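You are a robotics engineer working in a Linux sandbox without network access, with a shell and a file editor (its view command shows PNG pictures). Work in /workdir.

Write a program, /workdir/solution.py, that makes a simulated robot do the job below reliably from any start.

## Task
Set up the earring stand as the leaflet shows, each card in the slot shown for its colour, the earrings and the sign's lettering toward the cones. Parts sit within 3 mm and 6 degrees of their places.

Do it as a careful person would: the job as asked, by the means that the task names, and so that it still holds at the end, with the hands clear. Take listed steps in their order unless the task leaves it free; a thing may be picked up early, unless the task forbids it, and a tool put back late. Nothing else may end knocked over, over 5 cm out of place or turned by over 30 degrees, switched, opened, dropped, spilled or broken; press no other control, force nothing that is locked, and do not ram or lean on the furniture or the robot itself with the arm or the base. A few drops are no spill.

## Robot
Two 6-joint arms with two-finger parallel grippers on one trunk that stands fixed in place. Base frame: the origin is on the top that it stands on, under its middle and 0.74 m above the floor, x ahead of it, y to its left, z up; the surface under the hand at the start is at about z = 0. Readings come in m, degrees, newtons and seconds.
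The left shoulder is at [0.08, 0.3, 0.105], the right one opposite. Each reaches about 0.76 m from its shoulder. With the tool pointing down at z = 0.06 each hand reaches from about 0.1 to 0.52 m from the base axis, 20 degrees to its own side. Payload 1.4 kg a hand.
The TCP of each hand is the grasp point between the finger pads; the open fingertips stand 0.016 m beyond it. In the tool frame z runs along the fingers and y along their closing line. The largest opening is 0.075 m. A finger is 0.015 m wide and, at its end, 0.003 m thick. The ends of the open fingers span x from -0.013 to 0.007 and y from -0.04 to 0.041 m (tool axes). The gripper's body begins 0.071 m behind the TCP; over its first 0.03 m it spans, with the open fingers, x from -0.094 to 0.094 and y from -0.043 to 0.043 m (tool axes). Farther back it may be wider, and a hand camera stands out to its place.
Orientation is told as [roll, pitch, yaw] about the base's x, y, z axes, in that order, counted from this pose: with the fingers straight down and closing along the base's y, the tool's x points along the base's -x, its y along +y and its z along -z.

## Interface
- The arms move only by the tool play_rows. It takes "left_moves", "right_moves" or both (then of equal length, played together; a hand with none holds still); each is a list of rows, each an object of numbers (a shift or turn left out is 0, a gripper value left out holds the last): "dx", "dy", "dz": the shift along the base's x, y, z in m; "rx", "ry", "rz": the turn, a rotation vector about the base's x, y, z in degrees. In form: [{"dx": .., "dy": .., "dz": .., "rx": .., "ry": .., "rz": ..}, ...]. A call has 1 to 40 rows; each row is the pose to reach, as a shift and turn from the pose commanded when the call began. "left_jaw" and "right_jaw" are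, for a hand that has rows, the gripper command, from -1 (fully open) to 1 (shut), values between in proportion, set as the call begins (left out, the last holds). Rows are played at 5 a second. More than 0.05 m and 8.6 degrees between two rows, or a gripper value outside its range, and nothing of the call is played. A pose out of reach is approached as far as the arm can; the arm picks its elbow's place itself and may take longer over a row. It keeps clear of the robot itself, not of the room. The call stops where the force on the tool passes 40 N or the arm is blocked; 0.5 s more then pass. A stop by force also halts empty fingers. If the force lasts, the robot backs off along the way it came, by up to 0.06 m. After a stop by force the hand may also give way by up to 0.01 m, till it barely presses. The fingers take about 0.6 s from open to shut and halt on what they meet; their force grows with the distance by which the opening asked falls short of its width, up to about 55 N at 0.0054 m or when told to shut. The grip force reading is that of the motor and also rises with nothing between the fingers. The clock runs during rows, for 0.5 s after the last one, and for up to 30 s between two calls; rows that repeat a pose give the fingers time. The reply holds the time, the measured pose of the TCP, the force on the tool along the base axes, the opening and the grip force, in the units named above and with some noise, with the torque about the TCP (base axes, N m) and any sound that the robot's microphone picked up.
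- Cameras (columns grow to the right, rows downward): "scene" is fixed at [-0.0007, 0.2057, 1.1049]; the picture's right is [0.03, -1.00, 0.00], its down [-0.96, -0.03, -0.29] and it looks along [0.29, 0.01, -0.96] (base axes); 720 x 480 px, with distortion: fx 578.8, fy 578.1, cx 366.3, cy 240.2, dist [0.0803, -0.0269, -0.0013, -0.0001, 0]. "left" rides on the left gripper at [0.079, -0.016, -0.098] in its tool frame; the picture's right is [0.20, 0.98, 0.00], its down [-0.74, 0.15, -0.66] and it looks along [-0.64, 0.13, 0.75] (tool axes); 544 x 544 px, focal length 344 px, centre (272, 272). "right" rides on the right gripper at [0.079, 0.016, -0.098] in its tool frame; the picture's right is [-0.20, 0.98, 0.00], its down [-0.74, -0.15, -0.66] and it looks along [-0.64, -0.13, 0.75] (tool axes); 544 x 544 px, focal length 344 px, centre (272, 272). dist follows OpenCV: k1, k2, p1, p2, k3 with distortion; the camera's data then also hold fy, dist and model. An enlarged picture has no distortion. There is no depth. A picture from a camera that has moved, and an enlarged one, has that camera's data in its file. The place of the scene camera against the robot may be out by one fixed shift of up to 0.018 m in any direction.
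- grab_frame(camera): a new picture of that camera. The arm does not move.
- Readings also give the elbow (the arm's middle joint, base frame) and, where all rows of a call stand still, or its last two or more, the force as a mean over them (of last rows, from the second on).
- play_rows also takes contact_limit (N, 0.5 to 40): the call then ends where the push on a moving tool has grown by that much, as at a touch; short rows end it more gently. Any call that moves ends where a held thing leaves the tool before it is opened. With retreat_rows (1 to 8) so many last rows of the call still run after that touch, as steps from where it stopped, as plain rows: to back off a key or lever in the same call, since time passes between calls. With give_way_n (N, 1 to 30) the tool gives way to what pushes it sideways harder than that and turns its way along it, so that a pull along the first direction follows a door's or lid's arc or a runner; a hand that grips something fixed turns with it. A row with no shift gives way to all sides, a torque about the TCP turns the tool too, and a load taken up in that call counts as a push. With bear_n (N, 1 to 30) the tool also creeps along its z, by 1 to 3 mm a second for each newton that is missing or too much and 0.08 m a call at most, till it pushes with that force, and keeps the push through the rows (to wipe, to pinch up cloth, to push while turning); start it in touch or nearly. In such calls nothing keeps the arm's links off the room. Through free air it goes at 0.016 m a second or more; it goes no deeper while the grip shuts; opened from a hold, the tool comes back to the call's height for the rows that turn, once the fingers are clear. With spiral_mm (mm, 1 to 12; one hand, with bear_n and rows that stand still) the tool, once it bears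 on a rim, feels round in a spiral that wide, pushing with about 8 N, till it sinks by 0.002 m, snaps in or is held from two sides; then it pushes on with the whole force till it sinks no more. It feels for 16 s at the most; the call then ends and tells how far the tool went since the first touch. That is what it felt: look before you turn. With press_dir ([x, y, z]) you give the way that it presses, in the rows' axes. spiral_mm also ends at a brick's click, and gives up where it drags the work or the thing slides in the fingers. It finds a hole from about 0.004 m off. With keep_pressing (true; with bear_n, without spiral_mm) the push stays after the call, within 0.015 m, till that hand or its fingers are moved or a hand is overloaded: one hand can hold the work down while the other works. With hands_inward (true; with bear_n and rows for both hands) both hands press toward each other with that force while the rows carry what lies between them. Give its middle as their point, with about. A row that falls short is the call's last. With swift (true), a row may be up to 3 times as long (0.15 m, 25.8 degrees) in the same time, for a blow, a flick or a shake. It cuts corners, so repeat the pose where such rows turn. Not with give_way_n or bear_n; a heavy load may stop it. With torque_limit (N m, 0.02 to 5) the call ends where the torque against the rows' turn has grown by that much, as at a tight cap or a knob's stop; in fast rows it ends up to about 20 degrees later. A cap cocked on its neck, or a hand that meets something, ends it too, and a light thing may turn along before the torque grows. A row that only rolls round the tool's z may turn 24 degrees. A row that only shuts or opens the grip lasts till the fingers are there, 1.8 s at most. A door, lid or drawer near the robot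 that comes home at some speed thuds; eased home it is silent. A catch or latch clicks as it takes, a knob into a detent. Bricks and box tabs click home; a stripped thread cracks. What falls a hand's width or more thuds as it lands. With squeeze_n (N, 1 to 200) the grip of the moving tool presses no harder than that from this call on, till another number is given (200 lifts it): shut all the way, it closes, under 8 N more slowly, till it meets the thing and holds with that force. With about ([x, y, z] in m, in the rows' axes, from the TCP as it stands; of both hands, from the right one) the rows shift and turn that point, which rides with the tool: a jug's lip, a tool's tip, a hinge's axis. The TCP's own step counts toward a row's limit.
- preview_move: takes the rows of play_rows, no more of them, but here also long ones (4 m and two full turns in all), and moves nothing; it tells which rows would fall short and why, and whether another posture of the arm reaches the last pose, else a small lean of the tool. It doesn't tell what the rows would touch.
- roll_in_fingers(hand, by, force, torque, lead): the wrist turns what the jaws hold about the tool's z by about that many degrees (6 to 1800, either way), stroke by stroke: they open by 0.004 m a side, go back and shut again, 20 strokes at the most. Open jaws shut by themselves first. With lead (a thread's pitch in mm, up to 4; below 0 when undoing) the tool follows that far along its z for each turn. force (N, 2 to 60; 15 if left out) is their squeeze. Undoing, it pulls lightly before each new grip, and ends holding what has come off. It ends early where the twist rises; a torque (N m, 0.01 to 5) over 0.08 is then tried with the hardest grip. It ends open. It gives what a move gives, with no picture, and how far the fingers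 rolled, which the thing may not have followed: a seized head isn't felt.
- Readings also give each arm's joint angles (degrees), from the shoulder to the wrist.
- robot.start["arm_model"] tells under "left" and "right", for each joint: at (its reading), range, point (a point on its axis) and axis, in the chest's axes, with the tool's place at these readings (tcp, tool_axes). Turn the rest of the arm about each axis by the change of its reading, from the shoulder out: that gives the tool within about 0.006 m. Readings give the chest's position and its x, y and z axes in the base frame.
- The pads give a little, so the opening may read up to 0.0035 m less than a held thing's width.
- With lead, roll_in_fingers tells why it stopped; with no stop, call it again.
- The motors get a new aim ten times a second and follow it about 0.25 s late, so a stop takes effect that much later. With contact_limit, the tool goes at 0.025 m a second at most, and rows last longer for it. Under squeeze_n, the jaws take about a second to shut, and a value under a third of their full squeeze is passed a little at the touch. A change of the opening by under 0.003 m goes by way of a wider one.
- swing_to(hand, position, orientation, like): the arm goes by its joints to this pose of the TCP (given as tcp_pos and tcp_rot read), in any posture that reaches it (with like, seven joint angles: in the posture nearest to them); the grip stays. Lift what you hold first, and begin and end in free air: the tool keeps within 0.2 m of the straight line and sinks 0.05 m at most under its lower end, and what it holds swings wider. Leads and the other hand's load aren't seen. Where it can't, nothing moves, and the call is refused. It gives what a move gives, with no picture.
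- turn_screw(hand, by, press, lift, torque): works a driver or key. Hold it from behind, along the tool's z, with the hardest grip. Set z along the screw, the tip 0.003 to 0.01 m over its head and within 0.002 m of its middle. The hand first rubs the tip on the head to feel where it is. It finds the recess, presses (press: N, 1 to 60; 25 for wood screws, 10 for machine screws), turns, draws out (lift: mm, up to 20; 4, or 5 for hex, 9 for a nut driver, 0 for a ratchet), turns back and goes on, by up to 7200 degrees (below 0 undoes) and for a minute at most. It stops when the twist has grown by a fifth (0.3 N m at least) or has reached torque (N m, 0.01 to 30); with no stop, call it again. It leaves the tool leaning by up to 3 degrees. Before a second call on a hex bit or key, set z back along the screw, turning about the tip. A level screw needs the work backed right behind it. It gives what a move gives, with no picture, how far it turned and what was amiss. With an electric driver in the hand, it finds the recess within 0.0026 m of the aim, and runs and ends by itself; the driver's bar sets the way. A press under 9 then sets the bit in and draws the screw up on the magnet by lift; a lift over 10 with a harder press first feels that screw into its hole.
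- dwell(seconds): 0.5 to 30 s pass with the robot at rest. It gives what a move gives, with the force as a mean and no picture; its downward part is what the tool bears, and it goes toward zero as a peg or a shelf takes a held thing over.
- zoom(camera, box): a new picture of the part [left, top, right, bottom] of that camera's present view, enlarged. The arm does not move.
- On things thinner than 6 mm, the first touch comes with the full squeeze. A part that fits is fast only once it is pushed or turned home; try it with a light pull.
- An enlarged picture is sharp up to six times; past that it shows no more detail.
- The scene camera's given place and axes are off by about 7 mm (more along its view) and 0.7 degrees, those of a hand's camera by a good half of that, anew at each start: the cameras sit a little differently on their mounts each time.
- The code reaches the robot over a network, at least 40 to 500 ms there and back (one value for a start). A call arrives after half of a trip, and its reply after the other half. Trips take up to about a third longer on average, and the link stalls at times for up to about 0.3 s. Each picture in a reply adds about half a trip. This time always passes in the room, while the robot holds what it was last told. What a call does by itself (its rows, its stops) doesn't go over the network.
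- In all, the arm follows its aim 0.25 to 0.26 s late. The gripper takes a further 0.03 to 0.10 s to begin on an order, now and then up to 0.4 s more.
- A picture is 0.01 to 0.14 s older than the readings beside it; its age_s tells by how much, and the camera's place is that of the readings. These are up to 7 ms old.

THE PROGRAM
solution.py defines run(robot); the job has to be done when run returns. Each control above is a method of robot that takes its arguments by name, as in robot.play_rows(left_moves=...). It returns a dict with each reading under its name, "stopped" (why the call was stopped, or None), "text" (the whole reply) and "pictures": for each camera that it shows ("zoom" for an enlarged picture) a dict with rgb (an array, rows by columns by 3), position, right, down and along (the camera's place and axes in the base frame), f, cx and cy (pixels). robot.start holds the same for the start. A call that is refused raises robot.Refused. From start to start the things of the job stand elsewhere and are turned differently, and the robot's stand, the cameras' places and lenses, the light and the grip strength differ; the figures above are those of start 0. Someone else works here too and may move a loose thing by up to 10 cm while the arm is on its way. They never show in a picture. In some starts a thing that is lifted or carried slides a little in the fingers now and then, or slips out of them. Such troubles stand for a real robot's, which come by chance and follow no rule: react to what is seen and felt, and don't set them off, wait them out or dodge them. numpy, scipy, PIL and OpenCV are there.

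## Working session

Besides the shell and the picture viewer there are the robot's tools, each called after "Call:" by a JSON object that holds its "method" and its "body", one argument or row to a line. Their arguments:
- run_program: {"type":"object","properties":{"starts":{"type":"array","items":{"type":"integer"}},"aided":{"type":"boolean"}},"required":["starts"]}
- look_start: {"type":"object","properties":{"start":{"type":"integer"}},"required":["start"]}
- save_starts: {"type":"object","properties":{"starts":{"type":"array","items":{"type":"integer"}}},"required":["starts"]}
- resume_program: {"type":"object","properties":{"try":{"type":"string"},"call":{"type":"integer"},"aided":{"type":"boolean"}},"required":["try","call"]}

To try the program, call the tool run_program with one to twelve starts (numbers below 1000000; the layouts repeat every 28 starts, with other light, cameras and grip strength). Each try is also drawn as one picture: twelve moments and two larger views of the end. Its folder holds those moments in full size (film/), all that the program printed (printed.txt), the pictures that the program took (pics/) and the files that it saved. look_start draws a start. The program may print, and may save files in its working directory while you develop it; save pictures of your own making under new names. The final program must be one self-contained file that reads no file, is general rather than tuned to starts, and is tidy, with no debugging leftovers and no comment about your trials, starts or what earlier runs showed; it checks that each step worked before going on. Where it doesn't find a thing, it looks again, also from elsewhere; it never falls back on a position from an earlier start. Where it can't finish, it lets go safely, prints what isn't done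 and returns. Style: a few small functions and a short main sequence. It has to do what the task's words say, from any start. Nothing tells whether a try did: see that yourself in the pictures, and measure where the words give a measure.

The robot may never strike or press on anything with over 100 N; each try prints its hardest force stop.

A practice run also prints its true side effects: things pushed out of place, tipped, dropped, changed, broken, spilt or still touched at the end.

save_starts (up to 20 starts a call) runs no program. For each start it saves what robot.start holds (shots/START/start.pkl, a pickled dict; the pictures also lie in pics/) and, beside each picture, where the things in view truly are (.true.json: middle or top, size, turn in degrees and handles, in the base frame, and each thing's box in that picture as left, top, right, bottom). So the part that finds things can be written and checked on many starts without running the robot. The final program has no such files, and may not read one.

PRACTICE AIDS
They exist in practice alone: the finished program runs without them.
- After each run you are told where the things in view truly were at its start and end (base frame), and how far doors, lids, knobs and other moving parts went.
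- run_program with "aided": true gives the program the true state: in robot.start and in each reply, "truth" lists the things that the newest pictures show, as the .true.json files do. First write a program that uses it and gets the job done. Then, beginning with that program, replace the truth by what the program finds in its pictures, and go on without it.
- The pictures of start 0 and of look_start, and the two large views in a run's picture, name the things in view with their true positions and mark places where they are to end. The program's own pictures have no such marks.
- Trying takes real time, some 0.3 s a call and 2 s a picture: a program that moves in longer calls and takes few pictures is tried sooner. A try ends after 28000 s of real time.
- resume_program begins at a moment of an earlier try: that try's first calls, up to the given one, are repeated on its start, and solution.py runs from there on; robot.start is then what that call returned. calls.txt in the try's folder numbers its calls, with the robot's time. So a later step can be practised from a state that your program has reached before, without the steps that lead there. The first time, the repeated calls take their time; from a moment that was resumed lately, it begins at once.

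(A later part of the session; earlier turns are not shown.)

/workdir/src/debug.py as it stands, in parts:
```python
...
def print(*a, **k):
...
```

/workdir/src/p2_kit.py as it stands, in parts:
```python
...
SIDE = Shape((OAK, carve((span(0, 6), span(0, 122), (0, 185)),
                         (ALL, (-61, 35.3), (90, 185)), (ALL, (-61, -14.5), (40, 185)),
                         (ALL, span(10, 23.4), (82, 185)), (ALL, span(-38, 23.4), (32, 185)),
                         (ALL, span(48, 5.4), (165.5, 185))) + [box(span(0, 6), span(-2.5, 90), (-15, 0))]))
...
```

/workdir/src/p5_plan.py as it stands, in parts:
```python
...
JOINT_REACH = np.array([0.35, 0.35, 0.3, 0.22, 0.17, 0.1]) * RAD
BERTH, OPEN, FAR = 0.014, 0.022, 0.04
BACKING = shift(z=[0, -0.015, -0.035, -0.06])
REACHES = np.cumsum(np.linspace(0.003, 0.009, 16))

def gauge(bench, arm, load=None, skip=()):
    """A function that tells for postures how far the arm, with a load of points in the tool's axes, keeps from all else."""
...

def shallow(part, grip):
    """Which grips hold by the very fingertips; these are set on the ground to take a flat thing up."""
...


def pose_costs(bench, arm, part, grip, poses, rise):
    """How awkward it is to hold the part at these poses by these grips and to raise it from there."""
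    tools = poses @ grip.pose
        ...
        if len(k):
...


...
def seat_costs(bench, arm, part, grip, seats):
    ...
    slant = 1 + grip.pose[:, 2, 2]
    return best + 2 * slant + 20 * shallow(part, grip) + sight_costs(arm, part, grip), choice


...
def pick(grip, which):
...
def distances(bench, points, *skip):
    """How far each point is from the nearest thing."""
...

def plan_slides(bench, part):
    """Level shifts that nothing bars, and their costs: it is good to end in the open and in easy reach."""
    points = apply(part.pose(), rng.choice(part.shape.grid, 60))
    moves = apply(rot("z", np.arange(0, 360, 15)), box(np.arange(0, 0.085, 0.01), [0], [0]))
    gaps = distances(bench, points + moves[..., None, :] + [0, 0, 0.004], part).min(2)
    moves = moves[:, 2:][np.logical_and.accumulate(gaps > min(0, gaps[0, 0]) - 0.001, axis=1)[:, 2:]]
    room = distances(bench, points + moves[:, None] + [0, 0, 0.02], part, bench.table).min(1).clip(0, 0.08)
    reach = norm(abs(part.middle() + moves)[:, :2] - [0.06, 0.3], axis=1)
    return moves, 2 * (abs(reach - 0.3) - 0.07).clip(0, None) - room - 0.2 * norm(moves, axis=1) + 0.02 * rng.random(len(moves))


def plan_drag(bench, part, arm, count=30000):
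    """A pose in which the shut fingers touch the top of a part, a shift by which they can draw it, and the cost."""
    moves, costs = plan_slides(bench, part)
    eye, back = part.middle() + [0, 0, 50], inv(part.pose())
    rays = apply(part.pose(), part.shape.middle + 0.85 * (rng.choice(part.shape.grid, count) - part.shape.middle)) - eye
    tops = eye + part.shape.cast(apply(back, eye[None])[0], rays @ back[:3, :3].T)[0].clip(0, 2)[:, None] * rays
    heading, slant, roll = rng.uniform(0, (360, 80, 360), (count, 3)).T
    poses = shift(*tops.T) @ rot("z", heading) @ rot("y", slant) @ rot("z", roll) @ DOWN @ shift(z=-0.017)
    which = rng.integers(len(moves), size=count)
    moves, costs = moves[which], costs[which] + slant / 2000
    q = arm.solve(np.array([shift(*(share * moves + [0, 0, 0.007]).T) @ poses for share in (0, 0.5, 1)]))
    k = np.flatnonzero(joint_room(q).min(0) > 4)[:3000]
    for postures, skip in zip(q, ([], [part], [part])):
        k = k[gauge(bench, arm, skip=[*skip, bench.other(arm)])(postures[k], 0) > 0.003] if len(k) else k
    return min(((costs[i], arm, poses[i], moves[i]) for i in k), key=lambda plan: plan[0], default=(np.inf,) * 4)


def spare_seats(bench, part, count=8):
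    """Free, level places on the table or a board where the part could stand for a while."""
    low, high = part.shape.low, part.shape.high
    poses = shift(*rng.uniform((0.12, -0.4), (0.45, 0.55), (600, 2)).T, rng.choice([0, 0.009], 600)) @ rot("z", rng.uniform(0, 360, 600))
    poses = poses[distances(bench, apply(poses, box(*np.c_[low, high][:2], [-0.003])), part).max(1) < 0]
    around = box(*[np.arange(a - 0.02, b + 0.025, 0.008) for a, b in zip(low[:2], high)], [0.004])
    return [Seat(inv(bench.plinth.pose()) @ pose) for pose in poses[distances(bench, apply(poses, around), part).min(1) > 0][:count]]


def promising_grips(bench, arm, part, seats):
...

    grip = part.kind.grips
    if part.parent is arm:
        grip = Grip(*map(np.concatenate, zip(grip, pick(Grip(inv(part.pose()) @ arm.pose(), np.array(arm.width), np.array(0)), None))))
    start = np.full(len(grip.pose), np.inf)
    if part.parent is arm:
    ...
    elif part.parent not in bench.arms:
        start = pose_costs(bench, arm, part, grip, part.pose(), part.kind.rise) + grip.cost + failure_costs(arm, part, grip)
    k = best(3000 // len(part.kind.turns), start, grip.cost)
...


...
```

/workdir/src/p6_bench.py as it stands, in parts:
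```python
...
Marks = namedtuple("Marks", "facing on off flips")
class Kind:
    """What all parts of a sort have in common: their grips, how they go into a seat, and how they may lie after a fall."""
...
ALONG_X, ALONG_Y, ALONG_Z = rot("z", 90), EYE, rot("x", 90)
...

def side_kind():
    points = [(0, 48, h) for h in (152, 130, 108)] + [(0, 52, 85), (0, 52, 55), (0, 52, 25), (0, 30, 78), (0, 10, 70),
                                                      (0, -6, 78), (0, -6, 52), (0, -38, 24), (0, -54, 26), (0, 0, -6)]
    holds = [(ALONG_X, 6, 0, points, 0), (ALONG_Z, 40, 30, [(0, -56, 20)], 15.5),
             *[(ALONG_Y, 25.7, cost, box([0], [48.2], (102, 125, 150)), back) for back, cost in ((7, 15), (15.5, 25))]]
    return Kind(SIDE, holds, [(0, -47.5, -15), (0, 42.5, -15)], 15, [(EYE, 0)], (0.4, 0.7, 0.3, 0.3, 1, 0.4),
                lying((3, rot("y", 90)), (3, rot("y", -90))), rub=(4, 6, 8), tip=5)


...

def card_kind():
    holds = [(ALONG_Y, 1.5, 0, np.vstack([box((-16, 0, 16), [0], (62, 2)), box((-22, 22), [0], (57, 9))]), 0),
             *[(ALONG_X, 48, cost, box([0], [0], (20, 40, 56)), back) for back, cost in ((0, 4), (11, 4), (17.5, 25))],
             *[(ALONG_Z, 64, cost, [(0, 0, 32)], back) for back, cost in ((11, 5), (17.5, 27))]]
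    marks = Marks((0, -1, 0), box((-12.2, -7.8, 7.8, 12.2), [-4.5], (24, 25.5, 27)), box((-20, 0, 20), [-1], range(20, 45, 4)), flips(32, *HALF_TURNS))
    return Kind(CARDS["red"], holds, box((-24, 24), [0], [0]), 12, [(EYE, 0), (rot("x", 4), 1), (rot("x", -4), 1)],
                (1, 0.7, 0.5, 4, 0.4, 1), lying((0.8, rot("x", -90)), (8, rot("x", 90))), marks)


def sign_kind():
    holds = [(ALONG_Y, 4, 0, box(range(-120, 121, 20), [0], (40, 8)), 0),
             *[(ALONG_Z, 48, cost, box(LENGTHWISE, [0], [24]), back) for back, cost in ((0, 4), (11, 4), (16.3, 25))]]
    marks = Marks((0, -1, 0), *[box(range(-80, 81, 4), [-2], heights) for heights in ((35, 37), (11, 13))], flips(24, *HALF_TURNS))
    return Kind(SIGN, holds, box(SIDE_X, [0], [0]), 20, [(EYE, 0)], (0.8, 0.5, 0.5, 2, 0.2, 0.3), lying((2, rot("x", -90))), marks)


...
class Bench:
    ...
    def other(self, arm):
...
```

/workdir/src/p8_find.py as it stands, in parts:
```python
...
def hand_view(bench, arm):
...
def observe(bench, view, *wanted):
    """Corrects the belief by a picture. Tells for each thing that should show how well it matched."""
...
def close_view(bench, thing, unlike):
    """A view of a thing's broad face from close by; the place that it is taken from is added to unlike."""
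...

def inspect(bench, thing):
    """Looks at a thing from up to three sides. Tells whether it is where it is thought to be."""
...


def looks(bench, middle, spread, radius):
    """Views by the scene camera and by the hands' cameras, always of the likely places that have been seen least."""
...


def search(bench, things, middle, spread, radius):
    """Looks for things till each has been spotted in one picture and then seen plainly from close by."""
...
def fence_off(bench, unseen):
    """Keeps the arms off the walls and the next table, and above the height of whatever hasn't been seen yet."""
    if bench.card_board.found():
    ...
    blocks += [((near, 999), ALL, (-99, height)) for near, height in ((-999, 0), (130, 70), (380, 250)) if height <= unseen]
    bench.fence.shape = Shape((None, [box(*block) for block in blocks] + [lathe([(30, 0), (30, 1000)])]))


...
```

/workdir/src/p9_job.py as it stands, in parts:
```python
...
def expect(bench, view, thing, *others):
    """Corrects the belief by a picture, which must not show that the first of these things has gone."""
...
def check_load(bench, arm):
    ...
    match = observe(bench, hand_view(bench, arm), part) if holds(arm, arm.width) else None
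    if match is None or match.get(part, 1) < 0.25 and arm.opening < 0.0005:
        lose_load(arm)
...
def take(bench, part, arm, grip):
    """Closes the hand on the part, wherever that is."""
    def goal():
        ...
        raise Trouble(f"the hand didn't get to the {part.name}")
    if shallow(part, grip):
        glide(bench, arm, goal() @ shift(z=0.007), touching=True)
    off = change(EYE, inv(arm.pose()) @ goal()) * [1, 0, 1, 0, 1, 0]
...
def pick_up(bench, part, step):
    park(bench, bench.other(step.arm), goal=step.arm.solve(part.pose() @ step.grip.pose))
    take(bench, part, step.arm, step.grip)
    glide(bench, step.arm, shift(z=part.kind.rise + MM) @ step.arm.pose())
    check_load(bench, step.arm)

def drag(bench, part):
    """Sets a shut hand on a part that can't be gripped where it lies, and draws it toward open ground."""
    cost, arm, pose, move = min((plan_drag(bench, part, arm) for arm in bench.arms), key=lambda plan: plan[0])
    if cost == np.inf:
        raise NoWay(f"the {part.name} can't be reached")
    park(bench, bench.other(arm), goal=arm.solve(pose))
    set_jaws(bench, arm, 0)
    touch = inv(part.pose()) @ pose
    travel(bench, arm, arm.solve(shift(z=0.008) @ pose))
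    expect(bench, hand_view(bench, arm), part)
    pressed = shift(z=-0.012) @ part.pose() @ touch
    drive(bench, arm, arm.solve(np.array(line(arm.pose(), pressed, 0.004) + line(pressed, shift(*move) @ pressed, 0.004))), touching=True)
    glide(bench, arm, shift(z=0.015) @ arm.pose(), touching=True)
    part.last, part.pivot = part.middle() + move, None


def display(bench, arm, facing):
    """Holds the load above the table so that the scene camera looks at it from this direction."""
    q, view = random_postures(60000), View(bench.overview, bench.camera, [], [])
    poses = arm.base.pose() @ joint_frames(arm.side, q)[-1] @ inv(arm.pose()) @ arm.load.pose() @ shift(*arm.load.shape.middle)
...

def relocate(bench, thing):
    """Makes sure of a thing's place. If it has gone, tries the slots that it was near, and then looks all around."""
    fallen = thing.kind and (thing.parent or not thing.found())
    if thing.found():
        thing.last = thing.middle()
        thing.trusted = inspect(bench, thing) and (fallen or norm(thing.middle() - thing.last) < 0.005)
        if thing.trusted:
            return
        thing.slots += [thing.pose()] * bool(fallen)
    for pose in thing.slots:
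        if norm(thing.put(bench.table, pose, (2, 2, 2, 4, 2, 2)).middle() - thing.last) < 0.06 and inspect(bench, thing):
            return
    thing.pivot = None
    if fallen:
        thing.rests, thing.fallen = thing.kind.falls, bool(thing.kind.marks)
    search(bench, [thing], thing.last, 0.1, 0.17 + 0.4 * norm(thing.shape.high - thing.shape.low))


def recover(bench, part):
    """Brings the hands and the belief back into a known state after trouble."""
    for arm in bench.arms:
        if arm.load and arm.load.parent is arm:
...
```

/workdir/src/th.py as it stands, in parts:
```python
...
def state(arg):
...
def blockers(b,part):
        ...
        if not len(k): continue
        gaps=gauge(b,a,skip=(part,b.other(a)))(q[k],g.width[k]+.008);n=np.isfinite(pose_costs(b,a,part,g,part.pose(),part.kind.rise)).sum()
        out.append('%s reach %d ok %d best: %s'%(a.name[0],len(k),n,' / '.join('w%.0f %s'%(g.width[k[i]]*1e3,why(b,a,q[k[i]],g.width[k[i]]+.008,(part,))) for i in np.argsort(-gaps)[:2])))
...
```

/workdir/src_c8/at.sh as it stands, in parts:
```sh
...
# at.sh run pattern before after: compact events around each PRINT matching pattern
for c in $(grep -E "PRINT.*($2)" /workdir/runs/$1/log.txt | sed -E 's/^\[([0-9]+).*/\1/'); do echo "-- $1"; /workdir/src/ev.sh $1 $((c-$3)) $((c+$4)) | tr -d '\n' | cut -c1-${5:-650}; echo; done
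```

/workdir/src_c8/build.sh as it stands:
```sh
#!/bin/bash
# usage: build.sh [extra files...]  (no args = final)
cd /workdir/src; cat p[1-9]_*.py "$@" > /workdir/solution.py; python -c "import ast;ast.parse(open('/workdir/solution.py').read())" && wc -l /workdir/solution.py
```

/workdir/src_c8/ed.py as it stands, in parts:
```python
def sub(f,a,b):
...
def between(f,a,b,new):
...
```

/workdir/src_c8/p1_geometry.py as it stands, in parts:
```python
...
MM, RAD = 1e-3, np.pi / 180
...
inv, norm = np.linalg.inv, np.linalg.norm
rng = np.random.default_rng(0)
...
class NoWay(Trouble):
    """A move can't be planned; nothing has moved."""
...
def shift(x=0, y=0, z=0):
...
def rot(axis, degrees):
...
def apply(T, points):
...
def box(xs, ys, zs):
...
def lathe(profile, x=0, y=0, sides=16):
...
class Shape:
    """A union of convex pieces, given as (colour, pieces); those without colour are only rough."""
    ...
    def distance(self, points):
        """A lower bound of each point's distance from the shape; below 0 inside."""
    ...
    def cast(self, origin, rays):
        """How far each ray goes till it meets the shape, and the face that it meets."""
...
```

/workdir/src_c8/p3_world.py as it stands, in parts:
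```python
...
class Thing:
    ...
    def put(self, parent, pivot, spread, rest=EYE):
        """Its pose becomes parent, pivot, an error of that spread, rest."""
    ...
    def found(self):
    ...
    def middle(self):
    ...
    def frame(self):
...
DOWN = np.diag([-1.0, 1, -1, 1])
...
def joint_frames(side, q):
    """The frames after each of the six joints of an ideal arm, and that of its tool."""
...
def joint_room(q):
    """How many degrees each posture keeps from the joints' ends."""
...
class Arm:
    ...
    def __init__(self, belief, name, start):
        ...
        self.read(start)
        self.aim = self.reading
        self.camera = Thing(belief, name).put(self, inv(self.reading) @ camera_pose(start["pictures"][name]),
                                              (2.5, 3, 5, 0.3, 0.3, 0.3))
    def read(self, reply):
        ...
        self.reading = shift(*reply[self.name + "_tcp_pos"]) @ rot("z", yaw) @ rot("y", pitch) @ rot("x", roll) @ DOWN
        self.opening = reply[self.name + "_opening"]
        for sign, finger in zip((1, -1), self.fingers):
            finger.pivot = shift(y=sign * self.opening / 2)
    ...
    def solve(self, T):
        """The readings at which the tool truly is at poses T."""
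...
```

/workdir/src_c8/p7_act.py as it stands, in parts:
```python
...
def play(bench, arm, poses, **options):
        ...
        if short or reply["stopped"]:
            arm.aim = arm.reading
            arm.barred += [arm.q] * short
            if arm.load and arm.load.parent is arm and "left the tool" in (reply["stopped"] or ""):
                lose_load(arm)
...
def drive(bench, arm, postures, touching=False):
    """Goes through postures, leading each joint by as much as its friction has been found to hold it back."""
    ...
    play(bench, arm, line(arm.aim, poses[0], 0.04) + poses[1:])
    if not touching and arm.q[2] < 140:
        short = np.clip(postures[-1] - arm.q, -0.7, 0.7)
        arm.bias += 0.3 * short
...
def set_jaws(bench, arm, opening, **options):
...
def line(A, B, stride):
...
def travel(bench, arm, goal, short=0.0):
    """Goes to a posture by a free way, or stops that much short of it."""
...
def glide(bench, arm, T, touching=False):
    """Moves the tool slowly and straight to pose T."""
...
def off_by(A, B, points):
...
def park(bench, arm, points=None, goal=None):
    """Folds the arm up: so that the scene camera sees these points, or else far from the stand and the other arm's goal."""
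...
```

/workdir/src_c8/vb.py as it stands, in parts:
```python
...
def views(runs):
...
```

```bash
cd /workdir/src; c=$(grep -E "DROP orange" ../runs/021_start118/log.txt | sed -E 's/^\[([0-9]+).*/\1/'); ./ev.sh 021_start118 $c $((c+95)) | cut -c1-330 | head -24; c=$(grep -E "DROP red" ../runs/021_start120/log.txt | sed -E 's/^\[([0-9]+).*/\1/'); ./ev.sh 021_start120 $c $((c+135)) | cut -c1-250 | grep -E "TRUTH|DRAG " | head -24
```

```text
222 DROP orange card at [227.4 -47.8 154.4] 56 74 | shut0.1 
224 ! test drop | 85s:plin81 
228 TRUTH orange card [0.157, -0.056, 0.018] -78.0 90 [-0.004, 0.04] | 86s f.00 spotted orange card [156.2 -53.6 9.7] yaw 102 up -0.01 87r:oran92 ROUTE black card [right left] 15.3 ROUTE orange card None inf 
231 TAKE black card right at [ 0. 0. 62.] z [-0.3 0. -1. ] x [ 1. -0. -0.3] | 88r:blac95 shut0.6 89r:blac98 
239 DROP black card at [ 452.3 -151.4 212.9] 36 47 | shut0.0 
241 ! test drop | 90s:plin83 
245 TRUTH black card [0.446, -0.132, 0.013] -61.0 72 [-0.007, 0.033] | 91s f.99 spotted black card [ 441.1 -126.9 24.1] yaw -60 up -0.21 92r:blac87:leaf84 ROUTE orange card None inf ROUTE black card [right left] 16.6 
248 TAKE black card right at [ -0. -10.6 17.2] z [0. 1. 0.3] x [ 0. 0.3 -1. ] | 93r:blac95 94r:blac91 shut47.0 
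256 TRUTH black card [0.447, -0.13, 0.03] -62.0 74 [0.011, 0.048] | 95r:blac95 96r:blac96 m-0.20 m0.00 m-0.35 m0.00 97s:blac93 m0.00 m0.77 m0.00 m0.06 ROUTE black card [right left right] 16.7 
262 TAKE black card left at [22. 0. 9.] z [-1. 0. -0.] x [-0. 0. 1.] | 98l:blac68 shut0.7 
275 TAKE black card right at [-22. 0. 57.] z [-0.3 0. -1. ] x [ 1. -0. -0.3] | 99r:blac94 shut0.7 INSERT black card 
286 TRUTH black card [0.17, 0.012, 0.168] -174.0 4 [0.136, 0.201] | 100r:blac97 101s 
289 TRUTH black card [0.156, 0.008, 0.16] -175.0 4 [0.128, 0.193] | 102r:blac100 103s 
293 TRUTH black card [0.157, 0.008, 0.143] -175.0 4 [0.111, 0.176] | 104r:blac96 
296 TRUTH black card [0.157, 0.008, 0.143] -174.0 5 [0.111, 0.176] | 105r:blac95 ROUTE orange card None inf 
297 PRINT DRAG orange card [154.8 -52.9 19.4] yaw 101 up -0.02 | shut0.5 106r:oran94 
302 PRINT DRAGGED to [222.4 -71. 19.3] | 
302 ! no way to its place was found for the orange card | 107s:plin82 
307 TRUTH orange card [0.158, -0.055, 0.018] -78.0 90 [-0.004, 0.04] | 108s f.00 spotted orange card [156.6 -53.1 10.8] yaw -78 up 0.01 109r:oran100 ROUTE orange card None inf 
310 PRINT DRAG orange card [155.6 -52.2 17. ] yaw -78 up 0.01 | shut0.0 110r:oran92 
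315 PRINT DRAGGED to [175.6 -86.9 17.3] | 
315 ! no way to its place was found for the orange card |
619 TRUTH red card [0.498, 0.134, 0.016] -1.0 90 [0.0, 0.031] | 198s f.79 spotted red card [494.6 114.3 37.9] yaw 101 up 0.11 199l:red 22:leaf72 f.91 spotted red card [513.3 130.9 4.2] yaw 177 up 0.03 200l:red 100:leaf78 ROUTE white card [left] 7.8 
644 TRUTH red card [0.498, 0.134, 0.016] -1.0 90 [0.0, 0.032] | 207l:whit77 208l:whit76 ROUTE green card [left right left] 13.8 
737 PRINT FORCED DRAG | 
737 PRINT DRAG red card [513.8 130.7 4.1] yaw 177 up 0.04 | shut0.0 229r:red 98 
747 TRUTH red card [0.498, 0.135, 0.016] 0.0 90 [0.0, 0.031] | 230s:plin98
```

```bash
cd /workdir/src; grep -h "TRUTH.*card" ../runs/021_start{41,124,132,114,127,122}/log.txt | sed -e 's/.*TRUTH//' | awk '$(NF-2)>=85 && $(NF-2)<=95' | sort -u | head -20; python vw.py 021_start120 2 1.0 o200 o229 021_start118:o106 021_start118:o109
```

```text
 green display card [0.439, -0.062, 0.016] 170.0 92 [0.004, 0.028]
 green display card [0.44, -0.098, 0.016] 165.0 94 [0.003, 0.029]
 orange display card [0.417, 0.208, 0.005] -53.0 90 [0.0, 0.009]
 orange display card [0.436, 0.168, 0.005] -49.0 90 [0.0, 0.009]
 orange display card [0.438, 0.272, 0.005] -53.0 90 [0.0, 0.009]
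 orange display card [0.442, 0.296, 0.005] -54.0 90 [0.0, 0.009]
 orange display card [0.446, 0.215, 0.005] -53.0 90 [0.0, 0.009]
 orange display card [0.446, 0.34, 0.005] -52.0 90 [0.0, 0.009]
 pink display card [0.192, 0.103, 0.005] -105.0 90 [0.0, 0.009]
 pink display card [0.193, 0.103, 0.005] -105.0 90 [0.0, 0.009]
 pink display card [0.193, 0.104, 0.021] -105.0 90 [0.016, 0.026]
 pink display card [0.193, 0.104, 0.021] -105.0 90 [0.017, 0.026]
 pink display card [0.302, -0.008, 0.106] -43.0 89 [0.097, 0.115]
 pink display card [0.475, 0.088, 0.01] 92.0 90 [0.0, 0.02]
 yellow display card [0.331, -0.326, 0.005] -79.0 90 [0.0, 0.009]
 yellow display card [0.331, -0.327, 0.023] -79.0 90 [0.018, 0.028]
 yellow display card [0.364, -0.109, 0.028] -60.0 90 [0.023, 0.032]
 yellow display card [0.364, -0.109, 0.028] -60.0 90 [0.023, 0.033]
 yellow display card [0.372, -0.063, 0.028] -61.0 90 [0.023, 0.032]
 yellow display card [0.373, -0.063, 0.028] -61.0 90 [0.023, 0.032]
```

View /workdir/v/a.png

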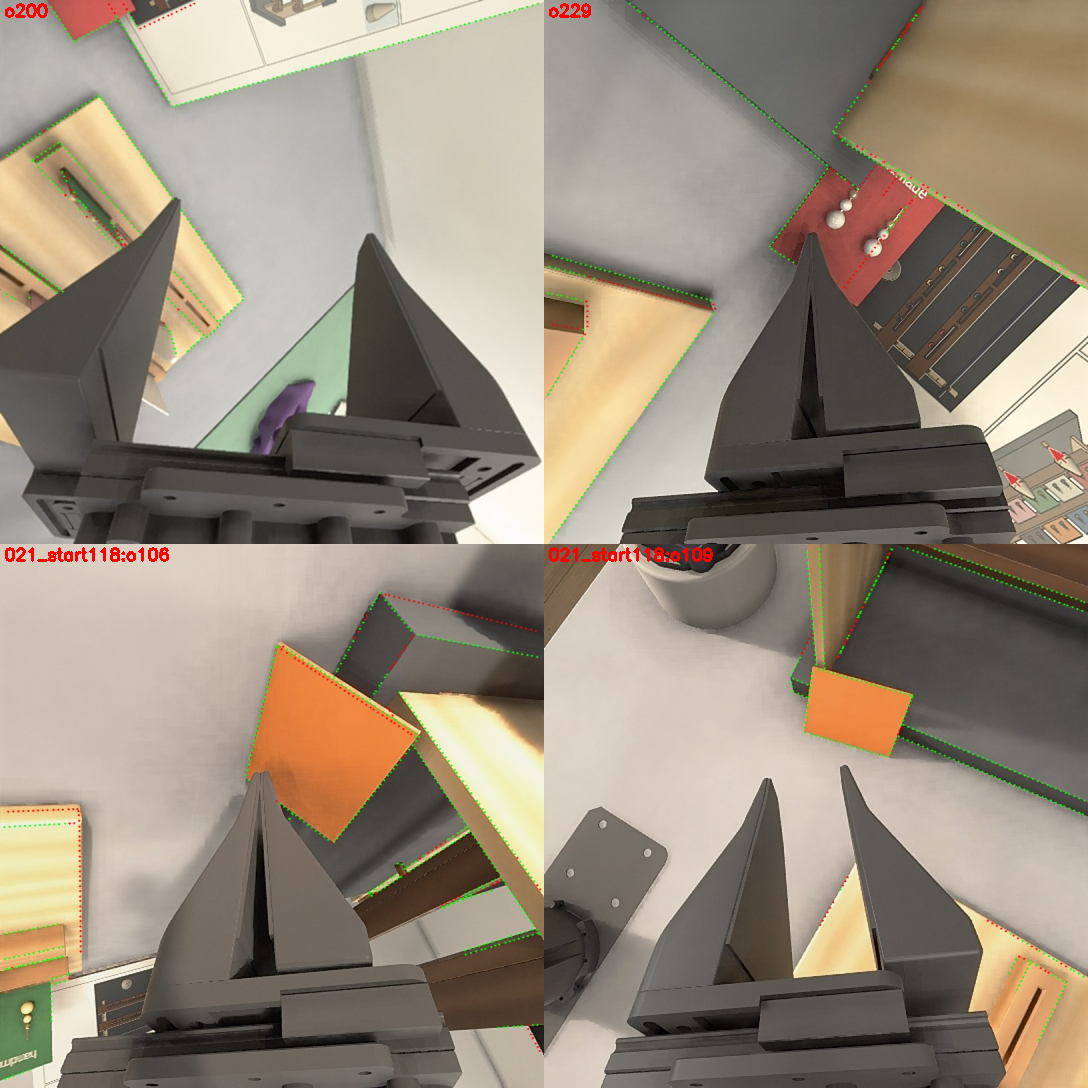

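```bash
cd /workdir/src; export OMP_NUM_THREADS=1; python - <<'E'
import pickle,numpy as np
np.set_printoptions(precision=2,suppress=True)
for run,ns,name in (('021_start118',range(86,125),'orange card'),('021_start120',list(range(199,202))+list(range(229,252)),'red card')):
    V={d['n']:d for d in pickle.load(open(f'/workdir/runs/{run}/views.pkl','rb'))};last=None
    for n in ns:
        for nm,P,par in V[n]['things']:
            if nm==name:
                s=str(((P@[0,0,.032,1])[:3]*1e3).round())+str(P[:3,1].round(1))
                if s!=last: print(n,V[n]['cam'][0],s,end=' | ')
                last=s
    print()
E
```

```text
87 r [155. -56.  22.][ 0.2 -0.8  0.6] | 97 s [156. -56.  22.][ 0.2 -0.8  0.6] | 98 l [155. -56.  22.][ 0.2 -0.8  0.6] | 103 s [155. -56.  21.][ 0.2 -0.8  0.6] | 106 r [156. -56.  21.][ 0.2 -0.8  0.6] | 109 r [156. -55.  19.][ 0.2 -0.8  0.5] | 113 r [156. -54.  21.][ 0.1 -0.8  0.6] | 114 l [156. -54.  21.][ 0.2 -0.8  0.6] | 117 r [156. -54.  21.][-0.1  0.8 -0.6] | 118 l [159. -52.  21.][-0.1  0.8 -0.6] | 121 r [156. -54.  21.][ 0.1 -0.8  0.6] | 122 r [156. -53.  19.][-0.1  0.8 -0.6] | 
199 l [494. 115.  34.][-0.2  0.3 -1. ] | 200 l [514. 131.   0.][ 0. -0. -1.] | 229 r [514. 129.   1.][ 0.  -0.1 -1. ] | 232 r [513. 130.   8.][-0.6  0.3  0.8] | 233 l [513. 131.   9.][-0.5  0.2  0.9] | 236 l [511. 131.  12.][-0.5  0.   0.9] | 240 l [513. 136.   8.][ 0.3 -0.  -1. ] | 241 r [513. 136.   8.][ 0.3  0.  -1. ] | 244 r [511. 147.   6.][ 0.3 -0.1  1. ] | 245 r [513. 155.   2.][ 0. -0. -1.] | 246 r [513. 156.   1.][ 0. -0. -1.] | 249 r [501. 138.  20.][ 0.3 -0.1  1. ] | 250 r [512. 151.   6.][-0.  0.  1.] | 251 r [505. 152.   7.][-0.  0.  1.] | 
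```

```bash
cd /workdir; cp -r src src_c9; cd src; cat ed.py; cat > /tmp/e.py <<'E'
exec(open('ed.py').read())
# aim resync
sub('p7_act.py',"""            arm.aim = arm.reading
            arm.barred += [arm.q] * short
""","""            arm.aim, arm.adrift = arm.reading, short
            arm.barred += [arm.q] * short
""")
sub('p7_act.py',"""    if not touching and arm.q[2] < 140:
""","""    if arm.adrift and not touching and arm.force < 4:
        arm.aim, arm.adrift = joint_frames(arm.side, commands[-1] + arm.q - postures[-1])[-1], False
    elif not touching and arm.q[2] < 140 and arm.force < 8:
""")
sub('p3_world.py',"""        self.aim = self.reading
""","""        self.aim, self.adrift = self.reading, False
""")
sub('p3_world.py',"""        self.opening = reply[self.name + "_opening"]
""","""        self.opening, self.force = reply[self.name + "_opening"], norm(reply[self.name + "_wrist_force"])
""")
sub('p8_find.py',"""    bench.fence.shape = Shape((None, [box(*block) for block in blocks] + [lathe([(30, 0), (30, 1000)])]))
""","""    trunk = [lathe([(30, 0), (30, 1000)]), box((-120, 20), (-200, 200), (0, 60)), box((-300, -20), (-85, 85), (0, 500))]
    bench.fence.shape = Shape((None, [box(*block) for block in blocks] + trunk))
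""")
sub('p8_find.py',"Keeps the arms off the walls and the next table,","Keeps the arms off the trunk, the walls and the next table,")
# two views
between('p8_find.py','def inspect(','def looks(','''def inspect(bench, thing, needed=1):
    """Looks at a thing from several sides. Tells whether so many views in a row agree on where it is."""
    unlike, hits, misses = [], 0, 0
    for _ in range(2 + needed):
        before = thing.pose()
        match = observe(bench, close_view(bench, thing, unlike), thing).get(thing)
        if match and match > 0.7:
            hits = 1 + hits * (norm(off_by(before, thing.pose(), thing.shape.corners), axis=1).mean() < 0.004)
        elif match is not None:
            misses += 1 + (match < 0.4)
        if hits >= needed or misses >= 2:
            break
    return hits >= needed


''')
between('p9_job.py','def relocate(','def recover(','''def relocate(bench, thing):
    """Makes sure of a thing's place. If it has gone, tries the slots that it was near, and then looks all around."""
    fallen = thing.kind and (thing.parent or not thing.found())
    if thing.found():
        thing.last = thing.middle()
        thing.trusted = inspect(bench, thing, 1 + bool(fallen)) and (fallen or norm(thing.middle() - thing.last) < 0.005)
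        if thing.trusted:
            return
        if fallen and thing.parent is not bench.table:
            thing.slots.append(thing.frame() @ thing.rest)
    for pose in thing.slots[::-1][:3]:
        if norm(thing.put(bench.table, pose, (2, 2, 2, 4, 2, 2)).middle() - thing.last) < 0.06 and inspect(bench, thing, 2):
            return
    thing.pivot = None
    if fallen:
        thing.rests, thing.fallen = thing.kind.falls, bool(thing.kind.marks)
    search(bench, [thing], thing.last, 0.1, 0.17 + 0.4 * norm(thing.shape.high - thing.shape.low))
    thing.slots = []


''')
sub('p9_job.py',"""    if match is None or match.get(part, 1) < 0.25 and arm.opening < 0.0005:""",
"""    if match is None or arm.opening < 0.0005 and match.get(part, 1) < 0.25 + 0.2 * bool(part.failures and arm.opening < 0.00025):""")
sub('p9_job.py',"""        glide(bench, arm, goal() @ shift(z=0.007), touching=True)""","""        glide(bench, arm, goal() @ shift(z=standoff(part, grip)[0] - 0.01), touching=True)""")
sub('p9_job.py',"    if shallow(part, grip):","    if standoff(part, grip) > SHALLOW:")
between('p5_plan.py','def shallow(','def pose_costs(','''def standoff(part, grip):
    """How far the TCP stays from the part; shallow grips hold by the very fingertips, which are first set on the ground."""
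    return part.shape.distance(grip.pose[..., :3, 3].reshape(-1, 3))


''')
sub('p5_plan.py',"20 * shallow(part, grip)","20 * (standoff(part, grip) > SHALLOW)")
sub('p5_plan.py',"BERTH, OPEN, FAR = 0.014, 0.022, 0.04","BERTH, OPEN, FAR, SHALLOW = 0.014, 0.022, 0.04, 0.012")
sub('p5_plan.py',"""    grip = part.kind.grips
    if part.parent is arm:""","""    grip = part.kind.grips
    if part.parent:
        grip = pick(grip, grip.cost < MAKESHIFT)
    if part.parent is arm:""")
sub('p5_plan.py',"REACHES = np","MAKESHIFT = 15  # grips that cost so much only serve to take up a part that has fallen\nREACHES = np")
between('p6_bench.py','def side_kind(','    return Kind(SIDE','''def side_kind():
    points = [(0, 48, h) for h in (152, 130, 108)] + [(0, 52, 85), (0, 52, 55), (0, 52, 25), (0, 30, 78), (0, 10, 70),
                                                      (0, -6, 78), (0, -6, 52), (0, -38, 24), (0, -54, 26), (0, 0, -6)]
    holds = [(ALONG_X, 6, 0, points, 0), *[(ALONG_Z, 40, 30, [(0, -56, 20)], back) for back in (7, 15.5, 18.5)],
             *[(ALONG_Y, 25.7, cost, box([0], [48.2], (102, 125, 150)), back) for back, cost in ((7, 15), (15.5, 25), (18.5, 32))]]
''')
between('p6_bench.py','def card_kind(','    marks = Marks((0, -1, 0), box((-12.2','''def card_kind():
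    holds = [(ALONG_Y, 1.5, 0, np.vstack([box((-16, 0, 16), [0], (62, 2)), box((-22, 22), [0], (57, 9))]), 0),
             (ALONG_Y, 1.5, 16, np.vstack([box((-22, 22), [0], (4, 18, 32, 46, 60)), box((-12, 0, 12), [0], (62, 2))]), 8),
             *[(ALONG_X, 48, 4, box([0], [0], (20, 40, 56)), back) for back in (0, 11)], (ALONG_Z, 64, 5, [(0, 0, 32)], 11),
             *[(ALONG_X, 48, cost, box([0], [0], (8, 24, 40, 56)), back) for back, cost in ((14, 22), (17.5, 25), (20.5, 32))],
             *[(ALONG_Z, 64, cost, box((-15, 0, 15), [0], [32]), back) for back, cost in ((8, 17), (14, 24), (17.5, 27), (20.5, 34))]]
''')
sub('p6_bench.py',"((0, 4), (11, 4), (16.3, 25))]]","((0, 4), (11, 4), (16.3, 25), (19.5, 32))]]")
sub('p6_bench.py',"""box(range(-120, 121, 20), [0], (40, 8)), 0),
""","""box(range(-120, 121, 20), [0], (40, 8)), 0),
             (ALONG_Y, 4, 16, np.vstack([box((-133, 133), [0], (14, 28, 42)), box(range(-100, 101, 50), [0], (2, 46))]), 6),
""")
between('p5_plan.py','def plan_slides(','def spare_seats(','''def plan_slides(bench, part):
    """Level shifts that nothing bars, and their costs: it is good to end in the open, where a hand can grip the part."""
    points = apply(part.pose(), rng.choice(part.shape.grid, 60))
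    moves = apply(rot("z", np.arange(0, 360, 15)), box(np.arange(0, 0.125, 0.01), [0], [0]))
    gaps = distances(bench, points + moves[..., None, :] + [0, 0, 0.004], part).min(2)
    moves = moves[:, 2:][np.logical_and.accumulate(gaps > min(0, gaps[0, 0]) - 0.001, axis=1)[:, 2:]]
    moves = rng.permutation(moves)[:60]
    room = distances(bench, points + moves[:, None] + [0, 0, 0.02], part, bench.table).min(1).clip(0, 0.08)
    reach = norm(abs(part.middle() + moves)[:, :2] - [0.06, 0.3], axis=1)
    grip = part.kind.grips
    grip = pick(grip, rng.permutation(np.flatnonzero((part.pose() @ grip.pose)[:, 2, 2] < -0.3))[:400])
    choice = [sum(np.isfinite(pose_costs(bench, arm, part, grip, shift(*move + [0, 0, 0.002]) @ part.pose(), 0.02)).sum()
                  for arm in bench.arms) for move in moves]
    return moves, 2 * (abs(reach - 0.3) - 0.07).clip(0, None) - room + 1 / (np.array(choice) + 2) + 0.02 * rng.random(len(moves))


def plan_drag(bench, part, arm, moves, costs, count=40000):
    """A pose in which the shut fingers touch the top of a part, a shift by which they can draw it, and the cost."""
    if not len(moves):
        return (np.inf,) * 4
    eye, back = part.middle() + [0, 0, 50], inv(part.pose())
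    rays = apply(part.pose(), part.shape.middle + 0.85 * (rng.choice(part.shape.grid, count) - part.shape.middle)) - eye
    tops = eye + part.shape.cast(apply(back, eye[None])[0], rays @ back[:3, :3].T)[0].clip(0, 2)[:, None] * rays
    heading, slant, roll = rng.uniform(0, (360, 85, 360), (count, 3)).T
    poses = shift(*tops.T) @ rot("z", heading) @ rot("y", slant) @ rot("z", roll) @ DOWN @ shift(z=-0.017)
    which = rng.integers(len(moves), size=count)
    moves, costs = moves[which], costs[which] + slant / 2000 + norm(tops - part.middle(), axis=1) / 3
    moves[:, 2] = -(distances(bench, tops + moves, part) - np.min(part.shape.high - part.shape.low)).clip(0, 0.025)
    q = arm.solve(np.array([shift(*(share * moves + [0, 0, 0.007]).T) @ poses for share in (0, 0.3, 0.65, 1)]))
    k = np.flatnonzero(joint_room(q).min(0) > 4)[:6000]
    for postures, skip in zip(q, ([], [part], [part], [part])):
        k = k[gauge(bench, arm, skip=[*skip, bench.other(arm)])(postures[k], 0) > 0.003] if len(k) else k
    return min(((costs[i], arm, poses[i], moves[i]) for i in k), key=lambda plan: plan[0], default=(np.inf,) * 4)


''')
between('p9_job.py','def drag(','def display(','''def drag(bench, part):
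    """Sets a shut hand on a part that can't be gripped where it lies, and draws it toward open ground."""
    slides = plan_slides(bench, part)
    cost, arm, pose, move = min((plan_drag(bench, part, arm, *slides) for arm in bench.arms), key=lambda plan: plan[0])
    if cost == np.inf:
        raise NoWay(f"the {part.name} can't be reached")
    park(bench, bench.other(arm), goal=arm.solve(pose))
    set_jaws(bench, arm, 0)
    touch = inv(part.pose()) @ pose
    travel(bench, arm, arm.solve(shift(z=0.008) @ pose))
    expect(bench, hand_view(bench, arm), part)
    pressed = shift(z=-0.012) @ part.pose() @ touch
    drawn = shift(*move + 0.012 * move / norm(move) * [1, 1, 0]) @ pressed
    drive(bench, arm, arm.solve(np.array(line(arm.pose(), pressed, 0.004) + line(pressed, drawn, 0.004))), touching=True)
    glide(bench, arm, shift(z=0.015) @ arm.pose(), touching=True)
    part.last, part.pivot = part.middle() + move, None


''')
E
python /tmp/e.py; grep -n "shallow" p*.py; ./build.sh; export OMP_NUM_THREADS=1; cat >> th.py <<'E'
    if not r[0] or len(sys.argv)<3:
        t=time.time();S=plan_slides(b,part);t1=time.time()-t
        for a in b.arms:
            c,_,P,m=plan_drag(b,part,a,*S)
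            if c<9: print('   drag',a.name[0],'%.2f'%c,'move',(m*1e3).round(),'z',P[:3,2].round(1),'best slide %.2f'%S[1].min(),'t %.0f %.0f'%(t1,time.time()-t))
E
sed -i '1a import time' th.py; python th.py 021_start41:153:orange+card 021_start118:113:orange+card 021_start113:116:blue+card 021_start41:220:sign 021_start120:250:red+card 2>&1 | cut -c1-200
```

```text
def sub(f,a,b):
    s=open(f).read();assert s.count(a)==1,(f,a,s.count(a));open(f,'w').write(s.replace(a,b))
def between(f,a,b,new):
    s=open(f).read();i=s.index(a);j=s.index(b,i) if b else len(s);open(f,'w').write(s[:i]+new+s[j:])
p5_plan.py:172:    """How far the TCP stays from the part; shallow grips hold by the very fingertips, which are first set on the ground."""
2185 /workdir/solution.py
021_start41:153:orange+card [431.3  297.61   4.74] up [-0.   -1.    0.02] None 
   l reach 275 ok 0 best: w48 plinth 12 rail 3 blue card 14 black card 20 fence 2 / w48 leaflet 17 rail 6 fence 2
   r reach 218 ok 0 best: w48 plinth -13 rail -23 yellow card 11 blue card -17 black card -27 fence -31 / w48 plinth -14 rail -24 yellow card 10 blue card -17 black card -28 fence -33
   drag l 0.16 move [ 0. 50. -2.] z [-0.  0. -1.] best slide 0.16 t 7 11
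021_start118:113:orange+card [155.02 -51.53  19.14] up [-0.82  0.57 -0.01] [('r', np.float64(0.064)), ('l', np.float64(0.0015))] 
   l reach 226 ok 0 best: w64 plinth -5 rail -1 black card -5 fence 16 / w64 plinth -3 rail -0 black card -5 fence 18
   r reach 331 ok 2 best: w64 plinth 9 card board 19 fence 13 / w64 plinth 7 card board 20 fence 11
021_start113:116:blue+card [317.46 101.62  26.4 ] up [ 0.01  0.98 -0.21] None 
   l reach 315 ok 0 best: w64 plinth -10 rail -0 orange card 5 fence -1 / w64 plinth -8 rail 2 orange card 7 fence 1
   r reach 333 ok 0 best: w64 plinth -4 rail -0 orange card 5 fence -7 / w64 plinth -6 rail -2 orange card 5 fence -9
   drag r 0.10 move [ 39. -10.  -5.] z [ 0.   0.2 -1. ] best slide -0.00 t 15 24
021_start41:220:sign [503.71 265.08   2.27] up [ 0.   -1.    0.01] None 
   l reach 476 ok 0 best: w48 leaflet -9 fence 2 / w48 leaflet -9 fence 4
   r reach 302 ok 0 best: w48 card board -2 leaflet -11 fence 0 / w48 card board -4 leaflet -12 fence -2
   drag l 0.05 move [-68. -18.  -2.] z [-0.   0.2 -1. ] best slide 0.03 t 10 14
   drag r 0.71 move [ -5. -19.  -2.] z [ 0.1  0.6 -0.8] best slide 0.03 t 10 16
021_start120:250:red+card [511.85 151.07   2.59] up [ 0.    1.   -0.03] None 
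   l reach 333 ok 0 best: w64 plinth 7 leaflet -7 side -7 yellow card 16 fence -4 / w48 plinth 2 leaflet -2 side -8 rail 3 black card 10 fence 3
   r reach 251 ok 0 best: w48 plinth 14 card board 1 leaflet -2 fence -23 / w48 plinth -2 card board 0 leaflet -3 side 8 fence -23
   drag l 0.62 move [ -0. -60.  -0.] z [ 0.7  0.3 -0.6] best slide 0.34 t 3 7
   drag r 0.36 move [ -0. -80.  -0.] z [ 0.5  0.3 -0.8] best slide 0.34 t 3 9
```

```bash
cd /workdir/src; cat > /tmp/e.py <<'E'
exec(open('ed.py').read())
sub('p5_plan.py',"start = pose_costs(bench, arm, part, grip, part.pose(), part.kind.rise) +","start = pose_costs(bench, arm, part, grip, part.pose(), lift(part)) +")
sub('p5_plan.py',"@ part.pose(), 0.02)).sum()","@ part.pose(), lift(part))).sum()")
sub('p5_plan.py',"def pose_costs(",'''def lift(part):
    """How far a part is first raised straight up: out of its slot, or just off the ground."""
    return part.kind.rise if part.parent or part.kind.stands else 0.006


def pose_costs(''')
sub('p9_job.py',"""    take(bench, part, step.arm, step.grip)
    glide(bench, step.arm, shift(z=part.kind.rise + MM) @ step.arm.pose())""","""    rise = lift(part) + MM
    take(bench, part, step.arm, step.grip)
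    glide(bench, step.arm, shift(z=rise) @ step.arm.pose())""")
sub('th.py',"part.pose(),part.kind.rise)","part.pose(),lift(part))")
E
python /tmp/e.py; ./build.sh; export OMP_NUM_THREADS=1; python th.py 021_start41:153:orange+card 021_start132:$(grep -B3 "DRAG yellow" ../runs/021_start132/log.txt | grep -o "ov[0-9]*" | head -1 | cut -c3-):yellow+card 021_start130:147:yellow+card 2>&1 | cut -c1-200; (python t4.py 0 13 17 > /tmp/t4a.txt 2>&1 &) ; python t4.py 6 26 2>&1 | tail -8 | cut -c1-200; sleep 45; tail -8 /tmp/t4a.txt | cut -c1-200
```

```text
2191 /workdir/solution.py
021_start41:153:orange+card [431.3  297.61   4.74] up [-0.   -1.    0.02] None 
   l reach 275 ok 0 best: w48 plinth 12 rail 3 blue card 14 black card 20 fence 2 / w48 leaflet 17 rail 6 fence 2
   r reach 218 ok 0 best: w48 plinth -13 rail -23 yellow card 11 blue card -17 black card -27 fence -31 / w48 plinth -14 rail -24 yellow card 10 blue card -17 black card -28 fence -33
   drag l 0.16 move [ 0. 50. -2.] z [-0.  0. -1.] best slide 0.16 t 7 11
021_start132:120:yellow+card [366.02 -62.41  20.36] up [0. 1. 0.] None 
   l reach 308 ok 0 best: w64 card board 2 red card 1 white card 12 green card 9 pink card 4 / w64 card board 4 red card 1 white card 8 pink card 17
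   r reach 307 ok 0 best: w64 card board 6 red card 3 white card 4 green card 19 pink card 5 / w64 card board 3 red card 3 white card 3 green card 19 pink card 5
   drag l 0.05 move [  -0. -120.   -3.] z [ 0.2 -0.3 -0.9] best slide 0.03 t 10 14
   drag r 0.03 move [  -0. -120.   -7.] z [ 0.   0.1 -1. ] best slide 0.03 t 10 17
021_start130:147:yellow+card [ 297.68 -200.53   13.03] up [ 0.04  0.97 -0.22] [('r', np.float64(0.064)), ('l', np.float64(0.0015))] 
   l reach 105 ok 0 best: w64 card board 1 cone 14 white card 8 pink card 2 right 10 fence 10 / w64 card board 1 white card 1 pink card 6 fence 10
   r reach 327 ok 5 best: w64 card board 4 white card 9 pink card 4 fence 13 / w64 card board 3 cone 18 pink card 4 fence 12
The stand is set up.
6 55 2030 215 sid:inf sid:l2 sid:l1 rai:l3 rai:l4 yel:r2 blu:r3 ora:r1 bla:rlrl26 red:r2 whi:r3 gre:r2 pin:r2 sig:l5 con:r4 con:r6
The stand is set up.
26 81 2530 274 sid:inf sid:l3 sid:l5 rai:l3 rai:l3 yel:rlr18 blu:rlrl20 ora:l1 bla:rlrl21 red:r5 whi:r5 gre:rlr16 pin:r4 gre:rlr17 sig:l5 con:r3 con:r3
The stand is set up.
0 54 1967 203 sid:inf sid:l1 sid:l1 rai:l3 rai:l3 yel:rl16 blu:r3 ora:l5 bla:r5 bla:r5 red:l5 whi:l2 gre:r3 pin:r1 sig:lr9 con:l5 con:r4
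13 27 427 44   slow 6 left rail [11.47 19.99] insert
The stand is set up.
13 85 2111 222 sid:inf sid:l1 sid:l1 rai:lr31 rai:l2 rai:l@34 rai:l3 yel:rl16 blu:r3 ora:l5 bla:r5 red:l5 whi:l2 gre:r3 pin:r1 sig:lr9 con:l3 con:l3
```

```bash
cd /workdir/src; export OMP_NUM_THREADS=1; cat > /tmp/a.py <<'E'
import sys; A=sys.argv[1:]; sys.argv=['x']
exec(open('/workdir/src/th.py').read())
for arg in A:
  b,part,seats=state(arg);g=part.kind.grips
  for a in b.arms:
    tools=part.pose()@g.pose;q=a.solve(np.array([tools,shift(z=lift(part))@tools]));k=np.flatnonzero(joint_room(q).min(0)>2)
    cl=gauge(b,a,skip=(part,b.other(a)))
    G=np.array([cl(q[0,k],g.width[k]+.008),cl(q[0,k],g.width[k]),cl(q[1,k],g.width[k]+.008)]).T*1e3
    for i in np.argsort(-G[:,0])[:4]: print(a.name[0],g.width[k[i]],g.cost[k[i]].round(),G[i].round(1),tools[k[i],:3,2].round(1),q[0,k[i]].round())
E
python /tmp/a.py 021_start41:153:orange+card 021_start132:120:yellow+card; tail -3 /tmp/t4a.txt | cut -c1-200
```

```text
l 0.048 32.0 [ 2.   2.  -0.5] [ 0.4  0.3 -0.9] [ -5.  12. 116.  27.  18.  37.]
l 0.048 32.0 [ 1.8  1.8 -0.2] [ 0.4  0.3 -0.9] [ -3.  15. 113.  28.  18.  35.]
l 0.048 25.0 [-0.6 -0.6  2.2] [ 0.4  0.3 -0.9] [ -5.  13. 116.  27.  18.  37.]
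l 0.048 25.0 [-0.8 -0.8 -5.1] [ 0.4  0.3 -0.9] [ -6.  11. 119.  27.  19.  38.]
r 0.048 32.0 [-31.  -31.  -27.2] [ 0.7  0.5 -0.5] [ 63.  72.  32.  18. -23. -15.]
r 0.048 25.0 [-32.5 -32.5 -29. ] [ 0.7  0.5 -0.5] [ 63.  73.  29.  19. -23. -15.]
r 0.048 22.0 [-34.  -34.  -31.9] [ 0.7  0.5 -0.5] [ 63.  67.  42.  13. -24. -15.]
r 0.048 22.0 [-34.3 -34.3 -31.1] [ 0.7  0.5 -0.5] [ 63.  76.  24.  22. -23. -15.]
l 0.064 34.0 [ 1.2 -1.8  1.6] [ 0.2 -0.4 -0.9] [-49.  29.  87.  32.  -6. -11.]
l 0.064 34.0 [ 1.1 -1.9  1.1] [ 0.1 -0.2 -1. ] [-50.  46.  56.  62.  -3. -11.]
l 0.064 34.0 [ 1.1 -1.3  1.3] [ 0.1 -0.2 -1. ] [-50.  41.  64.  58.  -3. -11.]
l 0.064 27.0 [ 1.1 -1.5  1.5] [ 0.1 -0.2 -1. ] [-50.  41.  64.  58.  -3. -11.]
r 0.064 34.0 [ 2.8 -0.7  3. ] [-0. -0. -1.] [ 34.  26.  89.  63.  -0. -94.]
r 0.064 27.0 [ 2.6 -0.9  2.9] [-0. -0. -1.] [ 34.  26.  90.  63.  -0. -94.]
r 0.064 34.0 [ 1.6 -1.9  1.7] [-0.1  0.2 -1. ] [35. 25. 89. 63. 15. 84.]
r 0.064 34.0 [ 1.6 -1.2  1.6] [ 0.1 -0.2 -1. ] [ 50.  34.  80.  70. -14.  68.]
13 27 427 44   slow 6 left rail [11.47 19.99] insert
The stand is set up.
13 85 2111 222 sid:inf sid:l1 sid:l1 rai:lr31 rai:l2 rai:l@34 rai:l3 yel:rl16 blu:r3 ora:l5 bla:r5 red:l5 whi:l2 gre:r3 pin:r1 sig:lr9 con:l3 con:l3
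```

```bash
cd /workdir/src; grep -H "SKIPPED" ../runs/021*/log.txt | sed -e 's/..\/runs\/021_start//; s/\/log.txt//' | cut -c1-70 | tr '\n' ';'; echo; ./ev.sh 021_start120 136 262 | cut -c1-300 | grep -v TRUTH | head -30
```

```text
113:[330|1947|282] PRINT SKIPPED blue card;116:[351|2944|514] PRINT SKIPPED blue card;118:[384|2317|349] PRINT SKIPPED orange card;120:[829|4758|858] PRINT SKIPPED red card;124:[546|3159|439] PRINT SKIPPED green card;130:[496|3761|740] PRINT SKIPPED yellow card;132:[730|3894|556] PRINT SKIPPED pink card;134:[237|2738|554] PRINT SKIPPED side;41:[479|3113|483] PRINT SKIPPED orange card;41:[711|4162|713] PRINT SKIPPED sign;

136 ! the left arm was stopped: row 9 (left hand): the held thing left the tool; the commanded pose is now th | 53s:plin99 
147 TAKE rail left at [ 0. 0. 21.] z [-0.3 0. -1. ] x [ 1. -0. -0.3] | 57l:rail36 
150 ! the rail isn't where it was | 58s:plin99 59l:rail98 insp rail True [283.4 554.1 21.8] yaw -60 up 1.00 ROUTE rail [left right left] 18.5 ROUTE rail [left] 3.3 
156 TAKE rail left at [ 0. 0. 21.] z [ 0. 0. -1.] x [-1. 0. 0.] | 60l:rail80 61l:rail60 shut21.9 
189 TAKE rail left at [-40. -8. 13.] z [ 0.7 0.7 -0. ] x [-0.7 0.7 -0. ] | 71l:rail99 72l:rail95 shut25.5 
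217 ! it can't be told which way round the rail is | 81l:rail94 82s:plin99 ROUTE rail [left right] 12.1 83l:rail99 m0.00 m0.00 m0.00 m0.00 84s:rail77 m0.70 m0.00 m0.00 m0.00 ROUTE rail [left right] 12.1 
226 TAKE rail right at [80. 8. 13.] z [-0.3 -1. 0. ] x [ 1. -0.3 0. ] | 85r:rail91 shut25.5 INSERT rail 
248 TAKE yellow card left at [ 0. 0. 62.] z [ 0.5 0. -0.9] x [-0.9 0. -0.5] | 
249 ! the goal is blocked | 92s:plin98 93s:card87 
257 TAKE blue card right at [ 0. 0. 62.] z [-0.3 0. -1. ] x [-1. 0. 0.3] | 95r:blue100
```

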